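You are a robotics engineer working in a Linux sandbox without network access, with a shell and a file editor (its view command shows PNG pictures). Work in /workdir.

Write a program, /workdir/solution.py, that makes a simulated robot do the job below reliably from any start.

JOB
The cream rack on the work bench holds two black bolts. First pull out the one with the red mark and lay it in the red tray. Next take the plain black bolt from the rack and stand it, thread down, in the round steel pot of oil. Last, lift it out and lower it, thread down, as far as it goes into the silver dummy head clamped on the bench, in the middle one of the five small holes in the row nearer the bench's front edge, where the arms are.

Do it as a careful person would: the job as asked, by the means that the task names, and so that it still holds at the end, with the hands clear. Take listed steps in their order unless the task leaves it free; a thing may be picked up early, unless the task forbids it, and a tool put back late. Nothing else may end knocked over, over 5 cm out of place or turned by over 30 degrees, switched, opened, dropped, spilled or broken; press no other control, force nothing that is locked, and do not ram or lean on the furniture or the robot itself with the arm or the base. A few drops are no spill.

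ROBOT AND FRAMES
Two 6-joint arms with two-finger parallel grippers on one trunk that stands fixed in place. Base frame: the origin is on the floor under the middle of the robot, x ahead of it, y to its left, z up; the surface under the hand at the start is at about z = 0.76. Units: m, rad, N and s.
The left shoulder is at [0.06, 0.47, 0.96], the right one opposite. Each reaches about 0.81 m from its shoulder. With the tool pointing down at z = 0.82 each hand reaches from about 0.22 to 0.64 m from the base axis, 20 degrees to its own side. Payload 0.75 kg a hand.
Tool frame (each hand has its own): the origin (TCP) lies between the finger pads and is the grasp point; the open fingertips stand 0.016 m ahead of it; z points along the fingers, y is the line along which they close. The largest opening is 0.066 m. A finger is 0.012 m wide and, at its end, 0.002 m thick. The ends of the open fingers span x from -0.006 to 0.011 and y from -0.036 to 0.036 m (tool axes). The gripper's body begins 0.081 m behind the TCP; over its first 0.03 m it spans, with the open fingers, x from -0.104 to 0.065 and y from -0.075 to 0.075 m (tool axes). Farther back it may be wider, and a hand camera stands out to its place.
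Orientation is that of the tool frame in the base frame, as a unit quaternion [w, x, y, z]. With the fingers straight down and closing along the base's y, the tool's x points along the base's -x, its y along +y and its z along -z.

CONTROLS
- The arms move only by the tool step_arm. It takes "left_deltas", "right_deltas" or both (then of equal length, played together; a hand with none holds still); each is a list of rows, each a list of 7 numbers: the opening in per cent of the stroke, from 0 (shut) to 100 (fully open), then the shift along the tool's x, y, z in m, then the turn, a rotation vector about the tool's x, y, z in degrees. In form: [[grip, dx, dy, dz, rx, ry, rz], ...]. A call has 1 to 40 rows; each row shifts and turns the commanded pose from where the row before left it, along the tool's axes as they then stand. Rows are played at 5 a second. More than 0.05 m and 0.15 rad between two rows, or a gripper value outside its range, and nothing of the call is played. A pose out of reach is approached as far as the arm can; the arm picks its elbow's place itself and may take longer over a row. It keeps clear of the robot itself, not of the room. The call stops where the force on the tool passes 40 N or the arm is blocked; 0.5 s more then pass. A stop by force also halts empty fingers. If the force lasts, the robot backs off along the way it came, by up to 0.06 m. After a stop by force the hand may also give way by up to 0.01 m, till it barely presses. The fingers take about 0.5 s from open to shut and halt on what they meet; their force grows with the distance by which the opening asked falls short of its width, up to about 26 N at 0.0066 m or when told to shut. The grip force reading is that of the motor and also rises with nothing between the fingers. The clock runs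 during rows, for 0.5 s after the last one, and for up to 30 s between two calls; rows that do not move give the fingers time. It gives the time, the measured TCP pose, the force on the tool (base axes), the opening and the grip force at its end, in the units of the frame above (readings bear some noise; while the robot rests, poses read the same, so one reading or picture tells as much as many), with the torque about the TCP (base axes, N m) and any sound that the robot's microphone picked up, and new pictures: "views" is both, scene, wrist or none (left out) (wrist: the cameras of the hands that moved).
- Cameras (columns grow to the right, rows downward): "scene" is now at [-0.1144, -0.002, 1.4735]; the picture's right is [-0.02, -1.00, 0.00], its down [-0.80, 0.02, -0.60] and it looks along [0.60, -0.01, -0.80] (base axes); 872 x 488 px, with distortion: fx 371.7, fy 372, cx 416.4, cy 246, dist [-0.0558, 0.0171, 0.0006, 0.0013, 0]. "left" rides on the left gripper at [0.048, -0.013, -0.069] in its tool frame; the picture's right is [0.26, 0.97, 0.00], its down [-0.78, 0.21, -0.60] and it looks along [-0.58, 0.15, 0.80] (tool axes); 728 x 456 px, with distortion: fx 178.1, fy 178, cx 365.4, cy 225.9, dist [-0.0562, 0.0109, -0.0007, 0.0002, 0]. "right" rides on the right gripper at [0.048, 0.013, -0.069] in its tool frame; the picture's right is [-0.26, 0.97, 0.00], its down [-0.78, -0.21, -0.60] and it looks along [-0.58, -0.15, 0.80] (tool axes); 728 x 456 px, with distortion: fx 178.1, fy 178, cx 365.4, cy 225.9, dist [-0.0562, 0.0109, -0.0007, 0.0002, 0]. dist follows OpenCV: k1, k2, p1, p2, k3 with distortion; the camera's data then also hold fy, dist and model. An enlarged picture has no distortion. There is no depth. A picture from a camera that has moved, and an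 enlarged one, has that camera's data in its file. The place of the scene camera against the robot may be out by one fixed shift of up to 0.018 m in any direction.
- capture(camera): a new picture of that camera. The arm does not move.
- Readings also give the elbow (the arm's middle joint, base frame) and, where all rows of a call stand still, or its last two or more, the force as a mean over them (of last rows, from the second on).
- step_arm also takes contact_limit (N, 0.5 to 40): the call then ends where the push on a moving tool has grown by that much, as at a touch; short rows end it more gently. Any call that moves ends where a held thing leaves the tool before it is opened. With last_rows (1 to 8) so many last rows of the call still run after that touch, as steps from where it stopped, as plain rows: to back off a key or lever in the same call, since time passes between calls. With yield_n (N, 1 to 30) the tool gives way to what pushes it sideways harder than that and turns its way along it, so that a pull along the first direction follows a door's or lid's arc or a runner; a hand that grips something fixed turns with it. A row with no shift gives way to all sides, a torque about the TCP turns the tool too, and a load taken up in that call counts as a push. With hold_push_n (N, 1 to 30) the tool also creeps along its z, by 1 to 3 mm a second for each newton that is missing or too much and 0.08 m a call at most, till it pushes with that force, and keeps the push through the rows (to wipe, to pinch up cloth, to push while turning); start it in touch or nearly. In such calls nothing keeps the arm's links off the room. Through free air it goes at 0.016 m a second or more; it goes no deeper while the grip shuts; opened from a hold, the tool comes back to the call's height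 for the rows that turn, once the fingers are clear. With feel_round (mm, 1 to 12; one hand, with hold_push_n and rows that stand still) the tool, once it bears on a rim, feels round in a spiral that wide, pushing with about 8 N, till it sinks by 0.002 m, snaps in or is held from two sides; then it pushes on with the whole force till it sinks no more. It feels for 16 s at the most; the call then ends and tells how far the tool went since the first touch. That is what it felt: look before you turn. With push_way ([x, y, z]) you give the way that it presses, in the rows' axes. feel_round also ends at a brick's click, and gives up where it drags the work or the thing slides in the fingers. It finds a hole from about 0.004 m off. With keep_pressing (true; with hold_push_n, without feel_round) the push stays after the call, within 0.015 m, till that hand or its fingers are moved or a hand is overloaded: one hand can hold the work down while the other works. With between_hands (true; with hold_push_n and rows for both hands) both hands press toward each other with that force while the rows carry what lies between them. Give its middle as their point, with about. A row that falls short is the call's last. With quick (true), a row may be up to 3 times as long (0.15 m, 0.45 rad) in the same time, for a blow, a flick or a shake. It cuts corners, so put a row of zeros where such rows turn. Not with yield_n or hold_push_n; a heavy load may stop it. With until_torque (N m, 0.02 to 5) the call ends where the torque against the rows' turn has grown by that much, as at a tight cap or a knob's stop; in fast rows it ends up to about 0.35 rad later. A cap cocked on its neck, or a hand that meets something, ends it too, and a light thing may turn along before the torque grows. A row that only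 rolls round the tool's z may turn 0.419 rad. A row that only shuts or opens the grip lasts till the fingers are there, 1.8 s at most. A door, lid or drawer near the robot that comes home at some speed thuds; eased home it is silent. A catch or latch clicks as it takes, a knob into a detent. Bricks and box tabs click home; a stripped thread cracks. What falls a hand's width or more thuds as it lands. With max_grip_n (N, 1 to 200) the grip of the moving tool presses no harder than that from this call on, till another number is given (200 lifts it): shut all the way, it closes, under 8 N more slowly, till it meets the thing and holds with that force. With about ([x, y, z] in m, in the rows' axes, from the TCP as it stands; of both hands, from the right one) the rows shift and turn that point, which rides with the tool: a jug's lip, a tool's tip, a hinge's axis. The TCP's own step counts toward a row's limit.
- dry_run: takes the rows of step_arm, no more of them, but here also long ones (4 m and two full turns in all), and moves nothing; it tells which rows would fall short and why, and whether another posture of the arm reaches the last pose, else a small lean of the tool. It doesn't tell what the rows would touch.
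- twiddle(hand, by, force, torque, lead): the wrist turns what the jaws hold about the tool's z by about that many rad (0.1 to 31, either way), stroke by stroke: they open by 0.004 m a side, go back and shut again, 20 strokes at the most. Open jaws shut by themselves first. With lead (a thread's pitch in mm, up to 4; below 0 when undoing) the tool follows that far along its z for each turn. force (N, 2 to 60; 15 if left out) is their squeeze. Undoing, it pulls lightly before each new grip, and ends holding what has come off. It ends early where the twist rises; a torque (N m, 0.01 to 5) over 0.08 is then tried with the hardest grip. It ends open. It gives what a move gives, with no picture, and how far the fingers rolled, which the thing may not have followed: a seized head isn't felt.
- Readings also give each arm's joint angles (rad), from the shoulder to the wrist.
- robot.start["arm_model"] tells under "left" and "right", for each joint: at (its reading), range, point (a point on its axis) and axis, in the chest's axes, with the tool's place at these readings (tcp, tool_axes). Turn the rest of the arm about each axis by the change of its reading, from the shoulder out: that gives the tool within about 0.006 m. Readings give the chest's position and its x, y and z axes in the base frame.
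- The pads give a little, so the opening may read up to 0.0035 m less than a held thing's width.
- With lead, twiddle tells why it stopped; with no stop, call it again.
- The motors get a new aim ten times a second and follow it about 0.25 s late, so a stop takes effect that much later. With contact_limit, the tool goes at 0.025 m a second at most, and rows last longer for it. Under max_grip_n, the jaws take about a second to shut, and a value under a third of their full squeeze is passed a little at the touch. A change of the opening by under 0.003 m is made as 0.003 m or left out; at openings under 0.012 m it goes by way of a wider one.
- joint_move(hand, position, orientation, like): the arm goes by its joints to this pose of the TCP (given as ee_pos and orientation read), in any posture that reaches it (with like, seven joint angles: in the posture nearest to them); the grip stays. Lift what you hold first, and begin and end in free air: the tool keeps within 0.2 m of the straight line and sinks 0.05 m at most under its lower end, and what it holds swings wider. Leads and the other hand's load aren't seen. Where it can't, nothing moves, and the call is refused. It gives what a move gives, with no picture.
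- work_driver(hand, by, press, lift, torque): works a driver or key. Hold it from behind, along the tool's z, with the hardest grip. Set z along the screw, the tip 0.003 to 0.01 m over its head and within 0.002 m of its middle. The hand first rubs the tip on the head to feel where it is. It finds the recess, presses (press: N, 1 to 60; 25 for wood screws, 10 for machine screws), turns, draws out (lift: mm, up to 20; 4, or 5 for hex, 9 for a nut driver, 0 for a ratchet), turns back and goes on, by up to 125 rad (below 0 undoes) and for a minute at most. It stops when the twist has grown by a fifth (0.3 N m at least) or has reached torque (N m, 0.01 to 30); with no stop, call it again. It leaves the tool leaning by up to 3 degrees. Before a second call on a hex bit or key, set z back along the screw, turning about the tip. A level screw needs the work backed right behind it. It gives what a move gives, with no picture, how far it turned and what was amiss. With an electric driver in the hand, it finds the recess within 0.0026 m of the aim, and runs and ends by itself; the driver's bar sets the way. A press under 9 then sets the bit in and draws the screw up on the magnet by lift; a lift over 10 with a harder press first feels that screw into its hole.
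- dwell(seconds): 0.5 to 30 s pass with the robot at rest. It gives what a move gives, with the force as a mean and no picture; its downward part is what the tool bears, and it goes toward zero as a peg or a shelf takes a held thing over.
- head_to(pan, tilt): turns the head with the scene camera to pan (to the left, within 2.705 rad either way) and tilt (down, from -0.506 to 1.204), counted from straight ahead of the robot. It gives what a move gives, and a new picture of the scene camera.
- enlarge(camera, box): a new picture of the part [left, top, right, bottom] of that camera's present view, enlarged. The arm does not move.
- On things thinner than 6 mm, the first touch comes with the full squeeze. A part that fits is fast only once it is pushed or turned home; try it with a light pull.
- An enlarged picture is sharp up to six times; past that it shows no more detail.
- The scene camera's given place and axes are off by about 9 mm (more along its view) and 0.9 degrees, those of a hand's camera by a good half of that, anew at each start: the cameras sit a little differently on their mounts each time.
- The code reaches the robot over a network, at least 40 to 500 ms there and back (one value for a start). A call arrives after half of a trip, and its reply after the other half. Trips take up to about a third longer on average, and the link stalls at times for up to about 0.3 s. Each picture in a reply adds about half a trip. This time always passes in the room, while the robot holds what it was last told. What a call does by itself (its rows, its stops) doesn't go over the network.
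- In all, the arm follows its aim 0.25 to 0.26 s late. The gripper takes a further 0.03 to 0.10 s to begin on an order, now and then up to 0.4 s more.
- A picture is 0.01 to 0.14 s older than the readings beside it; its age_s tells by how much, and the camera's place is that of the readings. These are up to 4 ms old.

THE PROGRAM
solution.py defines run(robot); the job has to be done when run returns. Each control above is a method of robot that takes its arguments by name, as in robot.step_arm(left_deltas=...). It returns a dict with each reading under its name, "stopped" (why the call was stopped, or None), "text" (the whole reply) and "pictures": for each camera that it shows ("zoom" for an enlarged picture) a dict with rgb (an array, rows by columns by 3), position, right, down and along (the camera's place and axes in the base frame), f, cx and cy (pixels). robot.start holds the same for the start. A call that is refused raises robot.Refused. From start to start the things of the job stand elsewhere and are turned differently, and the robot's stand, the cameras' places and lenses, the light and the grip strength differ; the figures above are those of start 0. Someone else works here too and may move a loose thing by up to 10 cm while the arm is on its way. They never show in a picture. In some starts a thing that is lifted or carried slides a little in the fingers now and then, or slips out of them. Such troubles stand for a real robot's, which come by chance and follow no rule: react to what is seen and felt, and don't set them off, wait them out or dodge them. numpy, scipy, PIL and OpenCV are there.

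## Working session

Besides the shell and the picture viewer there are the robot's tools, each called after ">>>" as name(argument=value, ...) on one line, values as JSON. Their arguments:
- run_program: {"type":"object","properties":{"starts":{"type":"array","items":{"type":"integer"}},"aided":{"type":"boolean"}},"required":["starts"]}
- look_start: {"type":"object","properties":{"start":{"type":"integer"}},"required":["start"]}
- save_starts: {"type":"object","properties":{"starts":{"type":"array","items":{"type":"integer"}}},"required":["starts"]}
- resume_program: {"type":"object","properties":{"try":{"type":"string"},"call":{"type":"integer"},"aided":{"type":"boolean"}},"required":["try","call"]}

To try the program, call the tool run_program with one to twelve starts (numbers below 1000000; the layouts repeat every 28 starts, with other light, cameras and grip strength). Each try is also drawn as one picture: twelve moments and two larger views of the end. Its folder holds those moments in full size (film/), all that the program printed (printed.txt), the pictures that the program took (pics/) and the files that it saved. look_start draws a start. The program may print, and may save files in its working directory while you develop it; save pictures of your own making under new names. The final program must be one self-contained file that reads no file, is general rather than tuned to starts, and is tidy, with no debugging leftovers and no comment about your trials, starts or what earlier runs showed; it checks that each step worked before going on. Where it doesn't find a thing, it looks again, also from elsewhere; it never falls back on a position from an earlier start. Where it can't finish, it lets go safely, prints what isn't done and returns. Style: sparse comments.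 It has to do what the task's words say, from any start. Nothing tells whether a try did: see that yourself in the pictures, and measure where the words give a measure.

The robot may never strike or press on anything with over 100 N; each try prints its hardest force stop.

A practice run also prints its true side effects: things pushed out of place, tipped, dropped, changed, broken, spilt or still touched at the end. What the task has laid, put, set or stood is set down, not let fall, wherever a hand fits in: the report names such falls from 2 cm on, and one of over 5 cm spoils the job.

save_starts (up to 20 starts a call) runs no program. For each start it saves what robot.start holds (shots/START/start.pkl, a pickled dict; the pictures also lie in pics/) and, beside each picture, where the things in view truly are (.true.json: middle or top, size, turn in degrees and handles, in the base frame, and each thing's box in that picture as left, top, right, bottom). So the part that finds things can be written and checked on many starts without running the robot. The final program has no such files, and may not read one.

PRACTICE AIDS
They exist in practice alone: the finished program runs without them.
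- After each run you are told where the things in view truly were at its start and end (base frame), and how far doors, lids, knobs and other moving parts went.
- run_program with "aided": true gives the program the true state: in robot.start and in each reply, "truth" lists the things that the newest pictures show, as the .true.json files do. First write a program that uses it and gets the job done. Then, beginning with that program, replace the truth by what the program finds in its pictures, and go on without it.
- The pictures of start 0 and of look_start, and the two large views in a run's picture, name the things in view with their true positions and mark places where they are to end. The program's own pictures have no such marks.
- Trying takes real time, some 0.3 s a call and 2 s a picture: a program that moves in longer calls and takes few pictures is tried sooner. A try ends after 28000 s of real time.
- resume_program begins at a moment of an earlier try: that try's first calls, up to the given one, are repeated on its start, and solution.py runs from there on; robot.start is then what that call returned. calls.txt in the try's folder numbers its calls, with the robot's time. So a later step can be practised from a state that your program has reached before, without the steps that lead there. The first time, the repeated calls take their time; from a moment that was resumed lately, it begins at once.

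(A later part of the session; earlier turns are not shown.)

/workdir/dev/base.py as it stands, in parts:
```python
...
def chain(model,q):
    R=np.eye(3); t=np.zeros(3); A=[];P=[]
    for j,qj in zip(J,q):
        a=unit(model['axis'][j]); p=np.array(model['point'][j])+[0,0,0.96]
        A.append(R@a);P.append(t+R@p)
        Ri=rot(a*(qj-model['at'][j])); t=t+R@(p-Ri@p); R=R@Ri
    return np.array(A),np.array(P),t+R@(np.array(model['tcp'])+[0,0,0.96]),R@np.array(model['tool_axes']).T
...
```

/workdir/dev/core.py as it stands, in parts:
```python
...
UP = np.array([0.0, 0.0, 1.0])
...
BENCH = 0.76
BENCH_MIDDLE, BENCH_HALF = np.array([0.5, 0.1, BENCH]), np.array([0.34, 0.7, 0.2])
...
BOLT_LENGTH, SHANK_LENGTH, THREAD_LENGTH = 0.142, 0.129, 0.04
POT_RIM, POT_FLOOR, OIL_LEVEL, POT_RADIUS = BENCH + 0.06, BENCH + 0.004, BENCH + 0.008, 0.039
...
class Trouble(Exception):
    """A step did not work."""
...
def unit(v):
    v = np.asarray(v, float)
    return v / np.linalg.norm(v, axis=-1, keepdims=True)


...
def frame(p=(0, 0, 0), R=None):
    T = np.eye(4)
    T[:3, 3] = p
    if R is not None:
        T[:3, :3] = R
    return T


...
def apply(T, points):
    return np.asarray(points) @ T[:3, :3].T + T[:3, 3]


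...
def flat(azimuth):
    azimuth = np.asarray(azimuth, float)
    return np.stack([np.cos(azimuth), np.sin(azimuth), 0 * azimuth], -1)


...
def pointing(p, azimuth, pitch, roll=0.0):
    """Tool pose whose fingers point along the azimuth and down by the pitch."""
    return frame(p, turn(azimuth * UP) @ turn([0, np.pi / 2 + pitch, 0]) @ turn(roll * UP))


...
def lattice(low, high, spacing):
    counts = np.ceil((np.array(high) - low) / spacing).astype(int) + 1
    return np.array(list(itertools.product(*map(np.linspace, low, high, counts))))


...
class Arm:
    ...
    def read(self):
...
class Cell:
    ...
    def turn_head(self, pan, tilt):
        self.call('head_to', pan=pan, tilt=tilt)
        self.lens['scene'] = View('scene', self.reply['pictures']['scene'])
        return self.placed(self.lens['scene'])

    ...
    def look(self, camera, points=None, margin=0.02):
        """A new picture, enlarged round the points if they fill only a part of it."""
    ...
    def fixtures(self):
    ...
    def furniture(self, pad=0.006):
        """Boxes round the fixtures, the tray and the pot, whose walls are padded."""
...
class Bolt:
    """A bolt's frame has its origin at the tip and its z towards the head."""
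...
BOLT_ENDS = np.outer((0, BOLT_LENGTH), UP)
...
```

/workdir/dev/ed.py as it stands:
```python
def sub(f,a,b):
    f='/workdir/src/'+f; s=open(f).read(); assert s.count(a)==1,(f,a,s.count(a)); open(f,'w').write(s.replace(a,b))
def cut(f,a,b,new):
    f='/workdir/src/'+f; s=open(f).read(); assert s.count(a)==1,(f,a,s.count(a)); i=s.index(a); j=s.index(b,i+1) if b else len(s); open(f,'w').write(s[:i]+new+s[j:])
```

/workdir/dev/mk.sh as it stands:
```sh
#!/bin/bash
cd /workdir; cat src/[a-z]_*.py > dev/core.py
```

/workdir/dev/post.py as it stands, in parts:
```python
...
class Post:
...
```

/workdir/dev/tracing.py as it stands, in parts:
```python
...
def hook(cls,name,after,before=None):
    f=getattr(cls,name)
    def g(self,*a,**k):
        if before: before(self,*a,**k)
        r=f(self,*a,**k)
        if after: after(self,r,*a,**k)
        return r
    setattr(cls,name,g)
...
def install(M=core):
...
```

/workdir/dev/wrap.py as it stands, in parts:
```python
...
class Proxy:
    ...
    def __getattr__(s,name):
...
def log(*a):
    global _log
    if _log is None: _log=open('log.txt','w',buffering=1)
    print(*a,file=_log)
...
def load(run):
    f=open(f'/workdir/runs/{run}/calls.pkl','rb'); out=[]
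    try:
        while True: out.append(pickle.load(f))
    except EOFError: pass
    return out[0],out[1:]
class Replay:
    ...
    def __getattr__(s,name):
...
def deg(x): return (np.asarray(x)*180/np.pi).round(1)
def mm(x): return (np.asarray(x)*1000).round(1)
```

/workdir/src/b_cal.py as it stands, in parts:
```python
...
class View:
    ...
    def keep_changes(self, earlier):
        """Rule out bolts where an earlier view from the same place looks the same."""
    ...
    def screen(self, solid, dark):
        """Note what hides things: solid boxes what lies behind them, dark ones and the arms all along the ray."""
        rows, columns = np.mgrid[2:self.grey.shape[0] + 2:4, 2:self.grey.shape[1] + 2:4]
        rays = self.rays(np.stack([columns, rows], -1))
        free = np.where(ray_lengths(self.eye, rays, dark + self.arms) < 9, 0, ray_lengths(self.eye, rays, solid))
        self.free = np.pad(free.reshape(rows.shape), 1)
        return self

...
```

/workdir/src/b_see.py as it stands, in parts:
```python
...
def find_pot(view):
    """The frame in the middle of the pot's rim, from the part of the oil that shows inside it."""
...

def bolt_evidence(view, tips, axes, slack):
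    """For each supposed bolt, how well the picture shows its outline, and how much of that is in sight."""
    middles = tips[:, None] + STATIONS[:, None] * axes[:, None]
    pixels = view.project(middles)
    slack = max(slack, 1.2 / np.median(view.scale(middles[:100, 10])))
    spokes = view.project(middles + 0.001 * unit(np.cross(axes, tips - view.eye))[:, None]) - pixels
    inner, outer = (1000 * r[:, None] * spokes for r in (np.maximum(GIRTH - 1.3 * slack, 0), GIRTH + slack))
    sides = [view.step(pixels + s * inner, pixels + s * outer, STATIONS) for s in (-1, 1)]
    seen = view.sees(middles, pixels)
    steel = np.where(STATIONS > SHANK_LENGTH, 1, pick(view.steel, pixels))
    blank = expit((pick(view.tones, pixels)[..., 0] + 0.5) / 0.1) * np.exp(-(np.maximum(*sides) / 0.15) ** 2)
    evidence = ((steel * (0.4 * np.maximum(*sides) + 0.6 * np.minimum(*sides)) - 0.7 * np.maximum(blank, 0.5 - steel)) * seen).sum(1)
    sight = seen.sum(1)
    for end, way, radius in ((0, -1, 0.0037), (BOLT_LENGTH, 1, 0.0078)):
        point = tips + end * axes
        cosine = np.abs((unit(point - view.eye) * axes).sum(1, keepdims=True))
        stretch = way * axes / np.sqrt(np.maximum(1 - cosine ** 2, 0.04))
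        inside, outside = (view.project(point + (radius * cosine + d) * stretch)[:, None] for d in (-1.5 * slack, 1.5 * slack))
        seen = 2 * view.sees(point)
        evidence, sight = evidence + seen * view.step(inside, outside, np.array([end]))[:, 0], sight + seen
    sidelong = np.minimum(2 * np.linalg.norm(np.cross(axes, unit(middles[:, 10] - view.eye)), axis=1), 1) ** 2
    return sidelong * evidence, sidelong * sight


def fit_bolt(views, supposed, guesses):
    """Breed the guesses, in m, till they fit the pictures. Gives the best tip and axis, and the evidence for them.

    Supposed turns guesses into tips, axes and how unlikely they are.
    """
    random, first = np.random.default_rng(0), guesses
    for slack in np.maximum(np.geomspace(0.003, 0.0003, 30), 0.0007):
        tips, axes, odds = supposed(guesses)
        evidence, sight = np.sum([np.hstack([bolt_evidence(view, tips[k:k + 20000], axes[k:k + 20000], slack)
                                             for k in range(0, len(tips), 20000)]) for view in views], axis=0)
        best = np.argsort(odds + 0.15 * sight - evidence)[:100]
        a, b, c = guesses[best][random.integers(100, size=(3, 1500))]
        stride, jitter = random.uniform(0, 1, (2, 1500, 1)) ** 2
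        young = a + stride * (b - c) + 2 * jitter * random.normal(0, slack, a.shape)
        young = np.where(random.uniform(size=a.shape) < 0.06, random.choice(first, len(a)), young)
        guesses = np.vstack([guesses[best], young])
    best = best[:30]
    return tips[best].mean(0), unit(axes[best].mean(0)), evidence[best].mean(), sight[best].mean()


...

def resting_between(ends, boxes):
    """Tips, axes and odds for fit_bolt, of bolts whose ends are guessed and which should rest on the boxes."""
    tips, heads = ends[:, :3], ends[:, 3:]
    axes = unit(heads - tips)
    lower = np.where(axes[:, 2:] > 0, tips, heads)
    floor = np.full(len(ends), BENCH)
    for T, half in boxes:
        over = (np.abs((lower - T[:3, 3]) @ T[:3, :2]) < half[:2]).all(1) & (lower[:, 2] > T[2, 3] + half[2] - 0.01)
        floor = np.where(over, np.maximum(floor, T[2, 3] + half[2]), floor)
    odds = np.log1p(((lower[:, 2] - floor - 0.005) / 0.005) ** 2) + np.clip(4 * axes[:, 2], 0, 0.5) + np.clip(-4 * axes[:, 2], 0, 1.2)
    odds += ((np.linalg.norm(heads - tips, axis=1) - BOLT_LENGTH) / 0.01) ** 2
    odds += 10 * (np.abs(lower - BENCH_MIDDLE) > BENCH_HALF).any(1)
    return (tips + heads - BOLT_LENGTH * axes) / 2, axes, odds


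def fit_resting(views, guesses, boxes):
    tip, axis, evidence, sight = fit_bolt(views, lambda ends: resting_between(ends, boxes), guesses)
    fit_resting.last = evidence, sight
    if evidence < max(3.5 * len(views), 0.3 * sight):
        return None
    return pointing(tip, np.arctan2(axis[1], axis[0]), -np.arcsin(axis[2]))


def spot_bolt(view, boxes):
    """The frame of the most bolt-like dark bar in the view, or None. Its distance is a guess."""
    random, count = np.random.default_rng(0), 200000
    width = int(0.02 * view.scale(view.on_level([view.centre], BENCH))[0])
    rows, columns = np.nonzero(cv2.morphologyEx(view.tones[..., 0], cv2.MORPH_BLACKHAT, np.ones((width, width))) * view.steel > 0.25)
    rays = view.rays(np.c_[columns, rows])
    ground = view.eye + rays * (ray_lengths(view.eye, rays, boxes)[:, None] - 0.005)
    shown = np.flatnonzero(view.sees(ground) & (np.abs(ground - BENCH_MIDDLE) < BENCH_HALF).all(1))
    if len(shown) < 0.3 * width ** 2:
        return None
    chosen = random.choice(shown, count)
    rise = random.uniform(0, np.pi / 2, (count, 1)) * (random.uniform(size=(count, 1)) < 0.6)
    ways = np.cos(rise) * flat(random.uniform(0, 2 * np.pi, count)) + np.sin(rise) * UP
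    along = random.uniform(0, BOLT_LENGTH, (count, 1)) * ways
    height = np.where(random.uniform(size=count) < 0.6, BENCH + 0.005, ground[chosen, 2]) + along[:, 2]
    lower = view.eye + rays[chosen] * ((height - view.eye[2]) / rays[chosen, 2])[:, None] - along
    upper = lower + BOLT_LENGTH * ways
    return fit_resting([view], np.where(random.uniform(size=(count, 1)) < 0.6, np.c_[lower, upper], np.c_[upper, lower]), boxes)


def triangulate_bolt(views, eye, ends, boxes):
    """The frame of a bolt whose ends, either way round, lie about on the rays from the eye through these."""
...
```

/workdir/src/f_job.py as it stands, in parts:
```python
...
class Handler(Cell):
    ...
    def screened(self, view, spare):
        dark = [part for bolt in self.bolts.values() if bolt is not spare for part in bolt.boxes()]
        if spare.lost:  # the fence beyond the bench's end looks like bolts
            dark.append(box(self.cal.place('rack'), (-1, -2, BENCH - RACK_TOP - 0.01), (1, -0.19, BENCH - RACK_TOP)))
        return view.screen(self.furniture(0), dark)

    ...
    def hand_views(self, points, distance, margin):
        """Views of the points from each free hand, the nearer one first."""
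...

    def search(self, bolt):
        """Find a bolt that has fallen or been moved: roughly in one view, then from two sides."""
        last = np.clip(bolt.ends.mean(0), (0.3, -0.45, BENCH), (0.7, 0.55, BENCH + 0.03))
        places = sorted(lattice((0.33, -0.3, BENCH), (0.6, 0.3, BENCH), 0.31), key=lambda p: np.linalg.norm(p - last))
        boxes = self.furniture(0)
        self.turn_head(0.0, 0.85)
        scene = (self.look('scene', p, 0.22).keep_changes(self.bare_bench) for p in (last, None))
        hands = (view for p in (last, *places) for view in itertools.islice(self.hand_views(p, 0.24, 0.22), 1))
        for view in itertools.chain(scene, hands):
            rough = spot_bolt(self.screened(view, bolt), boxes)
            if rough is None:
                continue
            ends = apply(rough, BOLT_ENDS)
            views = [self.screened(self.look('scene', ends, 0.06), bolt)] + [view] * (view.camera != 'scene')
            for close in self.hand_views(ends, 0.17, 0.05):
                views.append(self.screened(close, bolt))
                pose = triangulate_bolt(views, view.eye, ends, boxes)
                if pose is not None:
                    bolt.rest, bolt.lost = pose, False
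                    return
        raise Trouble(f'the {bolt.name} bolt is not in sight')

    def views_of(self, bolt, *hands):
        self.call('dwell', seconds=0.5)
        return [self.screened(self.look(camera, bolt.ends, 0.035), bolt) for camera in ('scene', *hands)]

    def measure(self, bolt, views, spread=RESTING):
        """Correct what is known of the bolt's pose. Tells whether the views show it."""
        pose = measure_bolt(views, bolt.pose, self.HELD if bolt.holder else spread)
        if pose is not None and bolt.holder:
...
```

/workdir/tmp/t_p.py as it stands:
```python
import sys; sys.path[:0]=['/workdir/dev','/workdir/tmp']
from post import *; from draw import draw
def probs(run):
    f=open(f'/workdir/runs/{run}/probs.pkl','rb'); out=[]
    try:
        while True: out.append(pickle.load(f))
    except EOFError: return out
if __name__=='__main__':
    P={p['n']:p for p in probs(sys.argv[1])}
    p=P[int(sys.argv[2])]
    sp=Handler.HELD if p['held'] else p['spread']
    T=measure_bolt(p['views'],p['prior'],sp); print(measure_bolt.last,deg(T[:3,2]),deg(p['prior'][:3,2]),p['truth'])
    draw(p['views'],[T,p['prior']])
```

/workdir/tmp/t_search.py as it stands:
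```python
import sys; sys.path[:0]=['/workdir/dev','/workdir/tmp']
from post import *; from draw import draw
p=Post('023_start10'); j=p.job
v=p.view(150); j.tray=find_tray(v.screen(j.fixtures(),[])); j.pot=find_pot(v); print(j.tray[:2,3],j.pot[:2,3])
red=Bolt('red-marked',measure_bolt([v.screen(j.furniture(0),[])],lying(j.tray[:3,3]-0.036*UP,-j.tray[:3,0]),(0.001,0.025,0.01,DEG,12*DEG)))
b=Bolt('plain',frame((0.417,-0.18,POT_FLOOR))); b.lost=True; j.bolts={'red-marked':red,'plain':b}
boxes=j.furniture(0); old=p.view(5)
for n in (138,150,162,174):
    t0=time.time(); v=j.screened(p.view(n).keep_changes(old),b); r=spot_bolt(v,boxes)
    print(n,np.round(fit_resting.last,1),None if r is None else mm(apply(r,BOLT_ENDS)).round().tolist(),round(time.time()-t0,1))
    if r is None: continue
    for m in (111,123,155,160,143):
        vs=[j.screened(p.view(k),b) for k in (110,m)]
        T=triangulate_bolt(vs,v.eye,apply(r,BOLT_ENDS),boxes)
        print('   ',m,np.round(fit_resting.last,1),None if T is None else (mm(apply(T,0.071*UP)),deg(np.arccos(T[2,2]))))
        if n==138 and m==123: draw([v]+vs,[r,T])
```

View /workdir/tmp/m.png

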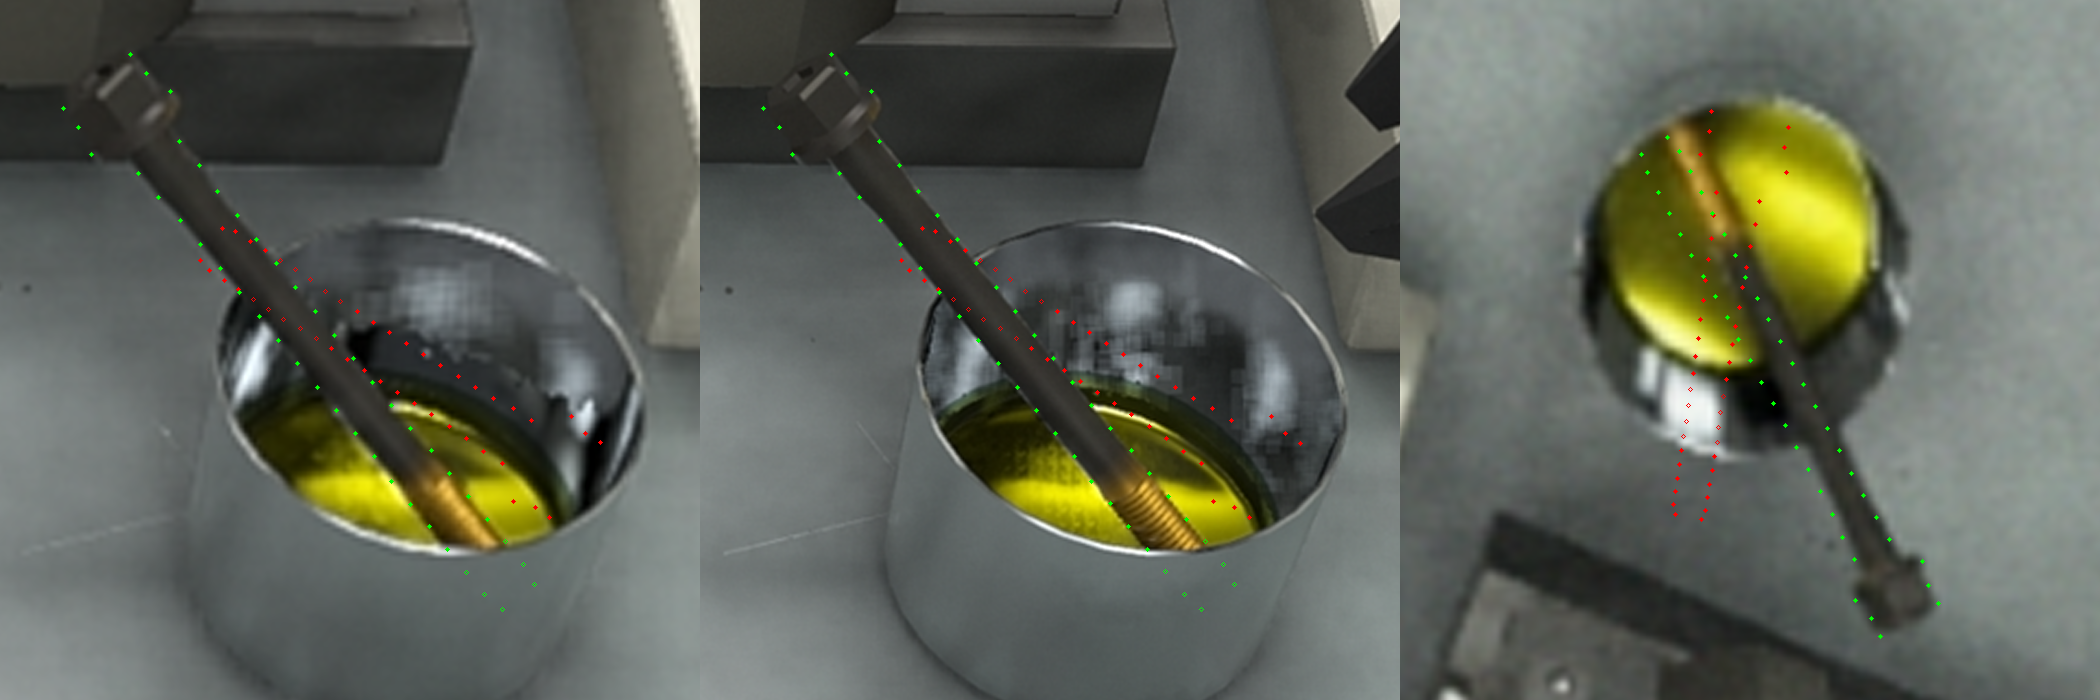

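```bash
cd /workdir/dev && python3 - <<'F'
from ed import *
cut('b_see.py','def resting_between(ends, boxes):','def spot_bolt','''def fit_fallen(views, supposed, guesses):
    tip, axis, evidence, sight = fit_bolt(views, supposed, guesses)
    fit_fallen.last = evidence, sight
    if evidence < max(3.5 * len(views), 0.3 * sight):
        return None
    return pointing(tip, np.arctan2(axis[1], axis[0]), -np.arcsin(axis[2]))


def fit_leaning(views, pot):
    """The frame of a bolt that leans on the pot's rim, thread down, or None."""
    def supposed(guesses):
        tips, rim = guesses[:, :3], (POT_RADIUS - 0.001) * unit(guesses[:, 3:])
        axes = unit(np.c_[rim, np.zeros(len(rim))] - tips)
        axes = unit(np.c_[rim, np.zeros(len(rim))] + 0.0044 * unit(UP - axes * axes[:, 2:]) - tips)
        room = np.minimum(POT_RADIUS - 0.005 - np.hypot(*tips.T[:2]), tips[:, 2] + POT_RIM - POT_FLOOR - 0.002)
        return apply(pot, tips), axes, np.where(room < 0, (room / 0.002) ** 2, np.log1p((room / 0.002) ** 2))

    random, count = np.random.default_rng(0), 60000
    tips = (POT_RADIUS - 0.005) * flat(random.uniform(0, 2 * np.pi, count)) * np.minimum(random.uniform(0, 4, (count, 1)), 1)
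    tips[:, 2] = POT_FLOOR - POT_RIM + 0.002 + np.maximum(random.uniform(-0.08, 0.04, count), 0)
    return fit_fallen(views, supposed, np.c_[tips, POT_RADIUS * flat(random.uniform(0, 2 * np.pi, count))[:, :2]])


def fit_resting(views, guesses, boxes):
    """The frame of a bolt that rests on the boxes, or None. Each guess holds its two ends."""
    def supposed(ends):
        tips, heads = ends[:, :3], ends[:, 3:]
        axes = unit(heads - tips)
        lower = np.where(axes[:, 2:] > 0, tips, heads)
        floor = np.full(len(ends), BENCH)
        for T, half in boxes:
            over = (np.abs((lower - T[:3, 3]) @ T[:3, :2]) < half[:2]).all(1) & (lower[:, 2] > T[2, 3] + half[2] - 0.01)
            floor = np.where(over, np.maximum(floor, T[2, 3] + half[2]), floor)
        odds = np.log1p(((lower[:, 2] - floor - 0.005) / 0.005) ** 2)
        odds += np.clip(4 * axes[:, 2], 0, 0.5) + np.clip(-4 * axes[:, 2], 0, 1.2)
        odds += ((np.linalg.norm(heads - tips, axis=1) - BOLT_LENGTH) / 0.01) ** 2
        odds += 10 * (np.abs(lower - BENCH_MIDDLE) > BENCH_HALF).any(1)
        return (tips + heads - BOLT_LENGTH * axes) / 2, axes, odds

    return fit_fallen(views, supposed, guesses)


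''')
cut('f_job.py','    def search(self, bolt):','    def views_of(','''    def search(self, bolt):
        """Find a bolt that has fallen or been moved."""
        last = np.clip(bolt.ends.mean(0), (0.3, -0.45, BENCH), (0.7, 0.55, BENCH + 0.03))
        self.turn_head(0.0, 0.85)
        for points, views, fit in self.leads(bolt, last):
            views.append(self.screened(self.look('scene', points, 0.06), bolt))
            for view in self.hand_views(points, 0.17, 0.05):
                views.append(self.screened(view, bolt))
                pose = fit(views)
                if pose is not None:
                    bolt.rest, bolt.lost = pose, False
                    return
        raise Trouble(f'the {bolt.name} bolt is not in sight')

    def leads(self, bolt, last):
        """Places where a lost bolt may be, each with the views so far and the way to fit it to them."""
        if np.linalg.norm(last[:2] - self.pot[:2, 3]) < 0.08:
            yield apply(self.pot, lattice((-0.04, -0.04, 0), (0.04, 0.04, 0.02), 1)), [], lambda views: fit_leaning(views, self.pot)
        boxes = self.furniture(0)
        places = sorted(lattice((0.33, -0.3, BENCH), (0.6, 0.3, BENCH), 0.31), key=lambda p: np.linalg.norm(p - last))
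        scene = (self.look('scene', p, 0.22).keep_changes(self.bare_bench) for p in (last, None))
        hands = (view for p in (last, *places) for view in itertools.islice(self.hand_views(p, 0.24, 0.22), 1))
        for view in itertools.chain(scene, hands):
            rough = spot_bolt(self.screened(view, bolt), boxes)
            if rough is not None:
                ends = apply(rough, BOLT_ENDS)
                yield ends, [view] * (view.camera != 'scene'), lambda views: triangulate_bolt(views, view.eye, ends, boxes)

''')
s=open('/workdir/dev/tracing.py').read().replace('fit_resting','fit_fallen'); open('/workdir/dev/tracing.py','w').write(s)
F
cd .. && bash dev/mk.sh && cat > tmp/t_lean.py <<'F'
import sys; sys.path[:0]=['/workdir/dev','/workdir/tmp']
from post import *; from draw import draw
for run,pv,pairs in (('023_start10',150,[(110,m) for m in (111,123,155,160,143)]+[(110,),(65,),(150,)]),('024_start10',150,[(134,135),(154,159),(154,),(167,168),(123,),(203,)])):
    p=Post(run); j=p.job
    v=p.view(pv); j.pot=find_pot(v.screen(j.fixtures(),[]))
    b=Bolt('plain',frame((0.417,-0.18,POT_FLOOR))); b.lost=True; j.bolts={'plain':b}
    for ns in pairs:
        try: vs=[j.screened(p.view(k),b) for k in ns]
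        except IndexError: print(ns,'nopic'); continue
        T=fit_leaning(vs,j.pot)
        print(run,ns,[v.camera for v in vs],np.round(fit_fallen.last,1),None if T is None else (mm(apply(T,0.071*UP)),deg(np.arccos(T[2,2]))))
F
python3 tmp/t_lean.py
```

```text
023_start10 (110, 111) ['scene', 'right'] [15.1 39. ] (array([ 424.7, -166.2,  812.6]), np.float64(50.1))
023_start10 (110, 123) ['scene', 'right'] [16.9 42. ] (array([ 424.6, -165.9,  813.6]), np.float64(52.3))
023_start10 (110, 155) ['scene', 'right'] [18.2 46. ] (array([ 427.3, -163.6,  814.6]), np.float64(46.8))
023_start10 (110, 160) ['scene', 'left'] [18.9 50. ] (array([ 430.6, -158.9,  819.2]), np.float64(41.8))
023_start10 (110, 143) ['scene', 'left'] [18.3 44.9] (array([ 424.7, -166. ,  813.5]), np.float64(52.3))
023_start10 (110,) ['scene'] [10.4 25. ] (array([ 432. , -154.3,  824.5]), np.float64(33.3))
(65,) nopic
023_start10 (150,) ['scene'] [ 9.6 25. ] (array([ 432.2, -154.4,  824.7]), np.float64(33.3))
024_start10 (134, 135) ['scene', 'right'] [14.9 42. ] (array([ 403.9, -225.9,  843.1]), np.float64(30.4))
024_start10 (154, 159) ['scene', 'right'] [23.3 47. ] (array([ 414.6, -214.6,  817.7]), np.float64(42.8))
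024_start10 (154,) ['scene'] [12.1 25. ] (array([ 410.4, -222.7,  830.2]), np.float64(29.9))
024_start10 (167, 168) ['scene', 'right'] [14.1 32. ] (array([ 414.9, -206.4,  812. ]), np.float64(49.6))
024_start10 (123,) ['scene'] [12.1 22. ] (array([ 436.5, -193.3,  884.1]), np.float64(10.1))
024_start10 (203,) ['scene'] [2.1 4. ] None
```

```bash
cd /workdir/dev && python3 - <<'F'
from ed import *
cut('b_see.py','        room = np.minimum(POT_RADIUS','    random, count = np.random.default_rng(0), 60000','''        room = np.c_[POT_RADIUS - 0.005 - np.hypot(*tips.T[:2]), tips[:, 2] + POT_RIM - POT_FLOOR - 0.002] / 0.002
        return apply(pot, tips), axes, room.min(1) ** 2 + 0.3 * np.log1p(room ** 2).sum(1)

''')
sub('b_see.py','''    sidelong = np.minimum(2 * np.linalg.norm(np.cross(axes, unit(middles[:, 10] - view.eye)), axis=1), 1) ** 2
    return sidelong * evidence, sidelong * sight
''','''    sine = np.linalg.norm(np.cross(axes, unit(middles[:, 10] - view.eye)), axis=1)
    weight = sine * np.minimum(3 * sine, 1.4)
    return weight * evidence, weight * sight
''')
F
cd .. && bash dev/mk.sh && python3 tmp/t_lean.py; python3 tmp/t_reg.py '02[34]_start*' | grep -v 023_start10
```

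```text
023_start10 (110, 111) ['scene', 'right'] [19.7 52.1] (array([ 424. , -167. ,  811.9]), np.float64(50.6))
023_start10 (110, 123) ['scene', 'right'] [22.4 55.6] (array([ 424.6, -165.9,  813.5]), np.float64(52.3))
023_start10 (110, 155) ['scene', 'right'] [23.  55.1] (array([ 424.7, -166.8,  812. ]), np.float64(49.7))
023_start10 (110, 160) ['scene', 'left'] [22.6 52.2] (array([ 427. , -164. ,  814.2]), np.float64(47.0))
023_start10 (110, 143) ['scene', 'left'] [18.1 42.6] (array([ 423.6, -167.7,  811.3]), np.float64(50.7))
023_start10 (110,) ['scene'] [11.5 26.1] (array([ 423.7, -167.7,  811.2]), np.float64(50.4))
(65,) nopic
023_start10 (150,) ['scene'] [ 9.  29.6] (array([ 435. , -160.7,  821. ]), np.float64(52.6))
024_start10 (134, 135) ['scene', 'right'] [15.  31.1] (array([ 414.9, -205.5,  812. ]), np.float64(51.3))
024_start10 (154, 159) ['scene', 'right'] [24.7 48.3] (array([ 414.3, -205.2,  811.5]), np.float64(50.7))
024_start10 (154,) ['scene'] [14.2 26.5] (array([ 415. , -206.7,  812.1]), np.float64(49.2))
024_start10 (167, 168) ['scene', 'right'] [18.8 42.4] (array([ 414.9, -206.4,  812. ]), np.float64(49.7))
024_start10 (123,) ['scene'] [ 8.6 27.3] (array([ 448.4, -199.1,  836.3]), np.float64(8.5))
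024_start10 (203,) ['scene'] [1.2 2.8] None
('023_start12', 179, False) 0.77 -> 0.76 [ 0.9 -1.5 -2.1] 0.3 (array([ 0.9, -1.5, -0.3]), np.float64(0.2))
('023_start13', 79, False) 0.36 -> 0.42 [-3.4 -4.3  0.4] -0.3 (array([ 0. , -3.3,  1.5]), np.float64(0.0))
('023_start13', 92, True) 0.59 -> 0.58 [ 0.1 -1.7 -1.8] -0.9 (array([ 0. , -1.7,  0.8]), np.float64(-0.2))
('023_start8', 93, True) 0.61 -> 0.51 [-1.3  0.8 -0.9] 0.5 (array([-0.6,  1.4, 13.1]), np.float64(1.6))
('023_start8', 142, True) 0.66 -> 0.60 [ 0.6 -0.5  0. ] -0.3 (array([2.7, 1.1, 2.3]), np.float64(3.7))
('023_start8', 153, True) 0.65 -> 0.64 [ 1.1 -0.3 -0.2] 0.6 (array([ 2.2,  0.3, -2.9]), np.float64(2.8))
('024_start10', 135, False) 0.09 -> 0.09 [ 0.1 23.7 22.9] -49.0 None
('024_start10', 136, False) 0.21 -> 0.17 [ 0.1 23.7 22.9] -49.0 None
('024_start10', 140, False) 0.26 -> 0.20 [-3.4 45.7 22.8] -48.3 None
('024_start10', 146, False) 0.19 -> 0.17 [-3.4 45.7 22.8] -48.3 None
('024_start10', 168, False) 0.51 -> 0.51 [ 1.2 -1.9 -0.8] -3.6 (array([ 0.7, -0.9, -0.2]), np.float64(-1.4))
('024_start14', 90, True) 0.60 -> 0.60 [1.4 0.9 0. ] -0.6 (array([ 0.8, -0.1, -1. ]), np.float64(1.0))
('024_start15', 137, True) 0.65 -> 0.61 [-1.9  0.  -5.3] -0.1 (array([-1.7,  0.3, -3.1]), np.float64(0.0))
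('024_start17', 108, True) 0.66 -> 0.65 [-0.9 -1.   2. ] -2.7 (array([-1. , -0.7,  2.1]), np.float64(-3.6))
('024_start17', 118, False) 0.55 -> 0.54 [-0.2  0.1 -0. ] 0.1 (array([ 4. , -1.1,  0.2]), np.float64(0.5))
('024_start9', 137, False) 0.54 -> 0.55 [ 1.4 -1.1  0.1] 2.1 (array([ 0.3, -0.4, -0.6]), np.float64(0.5))
152 rms [1.25 1.01 1.06 0.73 1.28 0.97 1.47 0.77 0.61 0.61]
```

```bash
cd /workdir/dev && python3 - <<'F'
from ed import *
sub('b_see.py','''    weight = sine * np.minimum(3 * sine, 1.4)
''','''    weight = np.minimum(2 * sine, 1) * (1.4 * sine if by_length else np.minimum(2 * sine, 1))
''')
sub('b_see.py','''def bolt_evidence(view, tips, axes, slack):
    """For each supposed bolt, how well the picture shows its outline, and how much of that is in sight."""
''','''def bolt_evidence(view, tips, axes, slack, by_length=False):
    """For each supposed bolt, how well the picture shows its outline, and how much of that is in sight.

    By length, a foreshortened bolt counts for less, as is fair where the axes differ widely.
    """
''')
sub('b_see.py','def fit_bolt(views, supposed, guesses):','def fit_bolt(views, supposed, guesses, by_length=False):')
sub('b_see.py','axes[k:k + 20000], slack)','axes[k:k + 20000], slack, by_length)')
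sub('b_see.py','''    tip, axis, evidence, sight = fit_bolt(views, supposed, guesses)
''','''    tip, axis, evidence, sight = fit_bolt(views, supposed, guesses, by_length=True)
''')
F
cd .. && bash dev/mk.sh && python3 tmp/t_search.py
cat >> dev/wrap.py <<'F'

class Dropper(Proxy):
    """Dev only: opens the holding hand for a moment in the k-th loaded step_arm call, as a slip would."""
    def __init__(s,robot,plan):
        super().__init__(robot); s.plan=plan; s.count=0
    def step_arm(s,**k):
        key=next(x for x in k if x.endswith('_deltas')); rows=k[key]; hand=key[:-7]
        loaded=rows[0][0]==0 and 0.006<s.last.get(hand+'_width',getattr(s,'w',{}).get(hand,0))<0.0125 and len(rows)>8
        if loaded and s.plan:
            s.count+=1
            if s.count==s.plan[0][0]:
                i=min(int(s.plan.pop(0)[1]*len(rows)),len(rows)-4); s.count=0
                k=dict(k); k[key]=[[45 if i<=n<i+3 else 0,*r[1:]] for n,r in enumerate(rows)]
                log('DROP at call',s.n+1,hand,i,len(rows))
        r=Proxy.__getattr__(s,'step_arm')(**k); s.w={h:r[h+'_width'] for h in('left','right')}
        return r
F
python3 - <<'F'
import sys; sys.path.insert(0,'/workdir/dev')
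import wrap
for run in ('024_start9','024_start15','024_start14'):
    s,calls=wrap.load(run); out=[]; w={}
    for n,(name,k,r) in enumerate(calls,1):
        if name=='step_arm':
            key=next(x for x in k if x.endswith('_deltas')); rows=k[key]; h=key[:-7]
            if rows[0][0]==0 and 0.006<w.get(h,0)<0.0125 and len(rows)>8: out.append((len(out)+1,n,h[0],len(rows)))
            w={h:r[h+'_width'] for h in('left','right')}
    print(run,out)
F
```

```text
[0.3223 0.0674] [ 0.4127 -0.185 ]
024_start9 [(1, 84, 'r', 12), (2, 85, 'r', 40), (3, 91, 'r', 10), (4, 110, 'r', 12), (5, 117, 'r', 9), (6, 118, 'r', 9), (7, 119, 'r', 9), (8, 120, 'r', 9), (9, 141, 'l', 13), (10, 142, 'l', 25), (11, 147, 'l', 9), (12, 151, 'l', 10)]
024_start15 [(1, 84, 'r', 12), (2, 85, 'r', 27), (3, 104, 'l', 40), (4, 105, 'l', 11), (5, 111, 'l', 9), (6, 132, 'r', 12), (7, 133, 'r', 12), (8, 139, 'r', 9), (9, 140, 'r', 9), (10, 159, 'r', 12), (11, 160, 'r', 33), (12, 165, 'r', 10), (13, 166, 'r', 11), (14, 172, 'r', 11), (15, 173, 'r', 11)]
024_start14 [(1, 84, 'r', 12), (2, 85, 'r', 40), (3, 86, 'r', 16), (4, 92, 'r', 9), (5, 111, 'r', 12), (6, 112, 'r', 13), (7, 124, 'r', 10), (8, 125, 'r', 9), (9, 146, 'l', 12), (10, 147, 'l', 16), (11, 152, 'l', 30), (12, 157, 'l', 9), (13, 161, 'l', 10), (14, 162, 'l', 10)]Traceback (most recent call last):
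  File "/workdir/tmp/t_search.py", line 10, in <module>
    print(n,np.round(fit_resting.last,1),None if r is None else mm(apply(r,BOLT_ENDS)).round().tolist(),round(time.time()-t0,1))
                     ^^^^^^^^^^^^^^^^
AttributeError: 'function' object has no attribute 'last'
```

```bash
cd /workdir && python3 - <<'F'
s=open('dev/wrap.py').read(); s=s[:s.index('class Dropper')]
s+='''class Dropper(Proxy):
    """Dev only: opens the holding hand for a moment during a carry, as a slip would."""
    part=None
    def step_arm(s,**k):
        key=next(x for x in k if x.endswith('_deltas')); rows=k[key]
        if s.part is not None:
            i=max(0,min(int(s.part*len(rows)),len(rows)-4)); s.part=None
            k=dict(k); k[key]=[[45 if i<=n<i+3 else 0,*r[1:]] for n,r in enumerate(rows)]
            log('DROP at call',s.n+1,key,i,len(rows))
        return Proxy.__getattr__(s,'step_arm')(**k)
'''
open('dev/wrap.py','w').write(s)
s=open('dev/tracing.py').read()
s+='''def drops(step,part,M=core):
    todo=[step]
    for n in ('lay_in_tray','stand_in_pot','set_in_head'):
        hook(M.Job,n,None,lambda c,*a,n=n:setattr(c,'_step',n))
    def arm(c,a,q):
        if a.held and todo and c._step==step: todo.pop(); c.robot.part=part
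    hook(M.Cell,'travel',None,arm)
'''
open('dev/tracing.py','w').write(s)
F
cat > dev/drop.sh <<'F'
#!/bin/bash
# drop.sh SEED: dev stub with one deliberate slip per run
cd /workdir; bash dev/mk.sh
cat > solution.py <<G
import sys; sys.path.insert(0,'/workdir/dev')
import wrap, core, tracing, numpy as np
tracing.install()
def run(robot):
    r=np.random.default_rng([$1,int(robot.start['pictures']['scene']['rgb'].sum())])
    plan=str(r.choice(${2:-['lay_in_tray','lay_in_tray','stand_in_pot','set_in_head']})),round(r.uniform(0.1,1),2)
    print('drop plan',plan); tracing.drops(*plan)
    core.run(wrap.Dropper(robot))
G
F
sed -i 's/fit_resting.last/fit_fallen.last/g' tmp/t_search.py; python3 tmp/t_search.py | head -12; bash dev/drop.sh 1
```

```text
[0.3223 0.0674] [ 0.4127 -0.185 ]
138 [ 6.8 12.5] [[418.0, -202.0, 765.0], [544.0, -136.0, 767.0]] 2.2
    111 [17.4 58.5] None
    123 [23.2 57.6] (array([ 430.6, -165.2,  810. ]), np.float64(45.8))
    155 [23.4 58.8] (array([ 426.9, -163.8,  814.6]), np.float64(46.1))
    160 [22.9 51.5] (array([ 426.9, -164.1,  814.5]), np.float64(45.8))
    143 [18.8 44.1] (array([ 424.6, -168.2,  809.7]), np.float64(52.6))
150 [ 8.5 17.3] [[418.0, -202.0, 765.0], [537.0, -127.0, 785.0]] 2.0
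    111 [20.5 49.5] (array([ 422.1, -170.3,  809. ]), np.float64(50.0))
    123 [23.1 57.8] (array([ 430.5, -165.1,  809.9]), np.float64(46.3))
    155 [23.4 58.8] (array([ 426.9, -163.8,  814.6]), np.float64(46.1))
    160 [22.9 51.5] (array([ 426.9, -164.1,  814.4]), np.float64(45.8))
```

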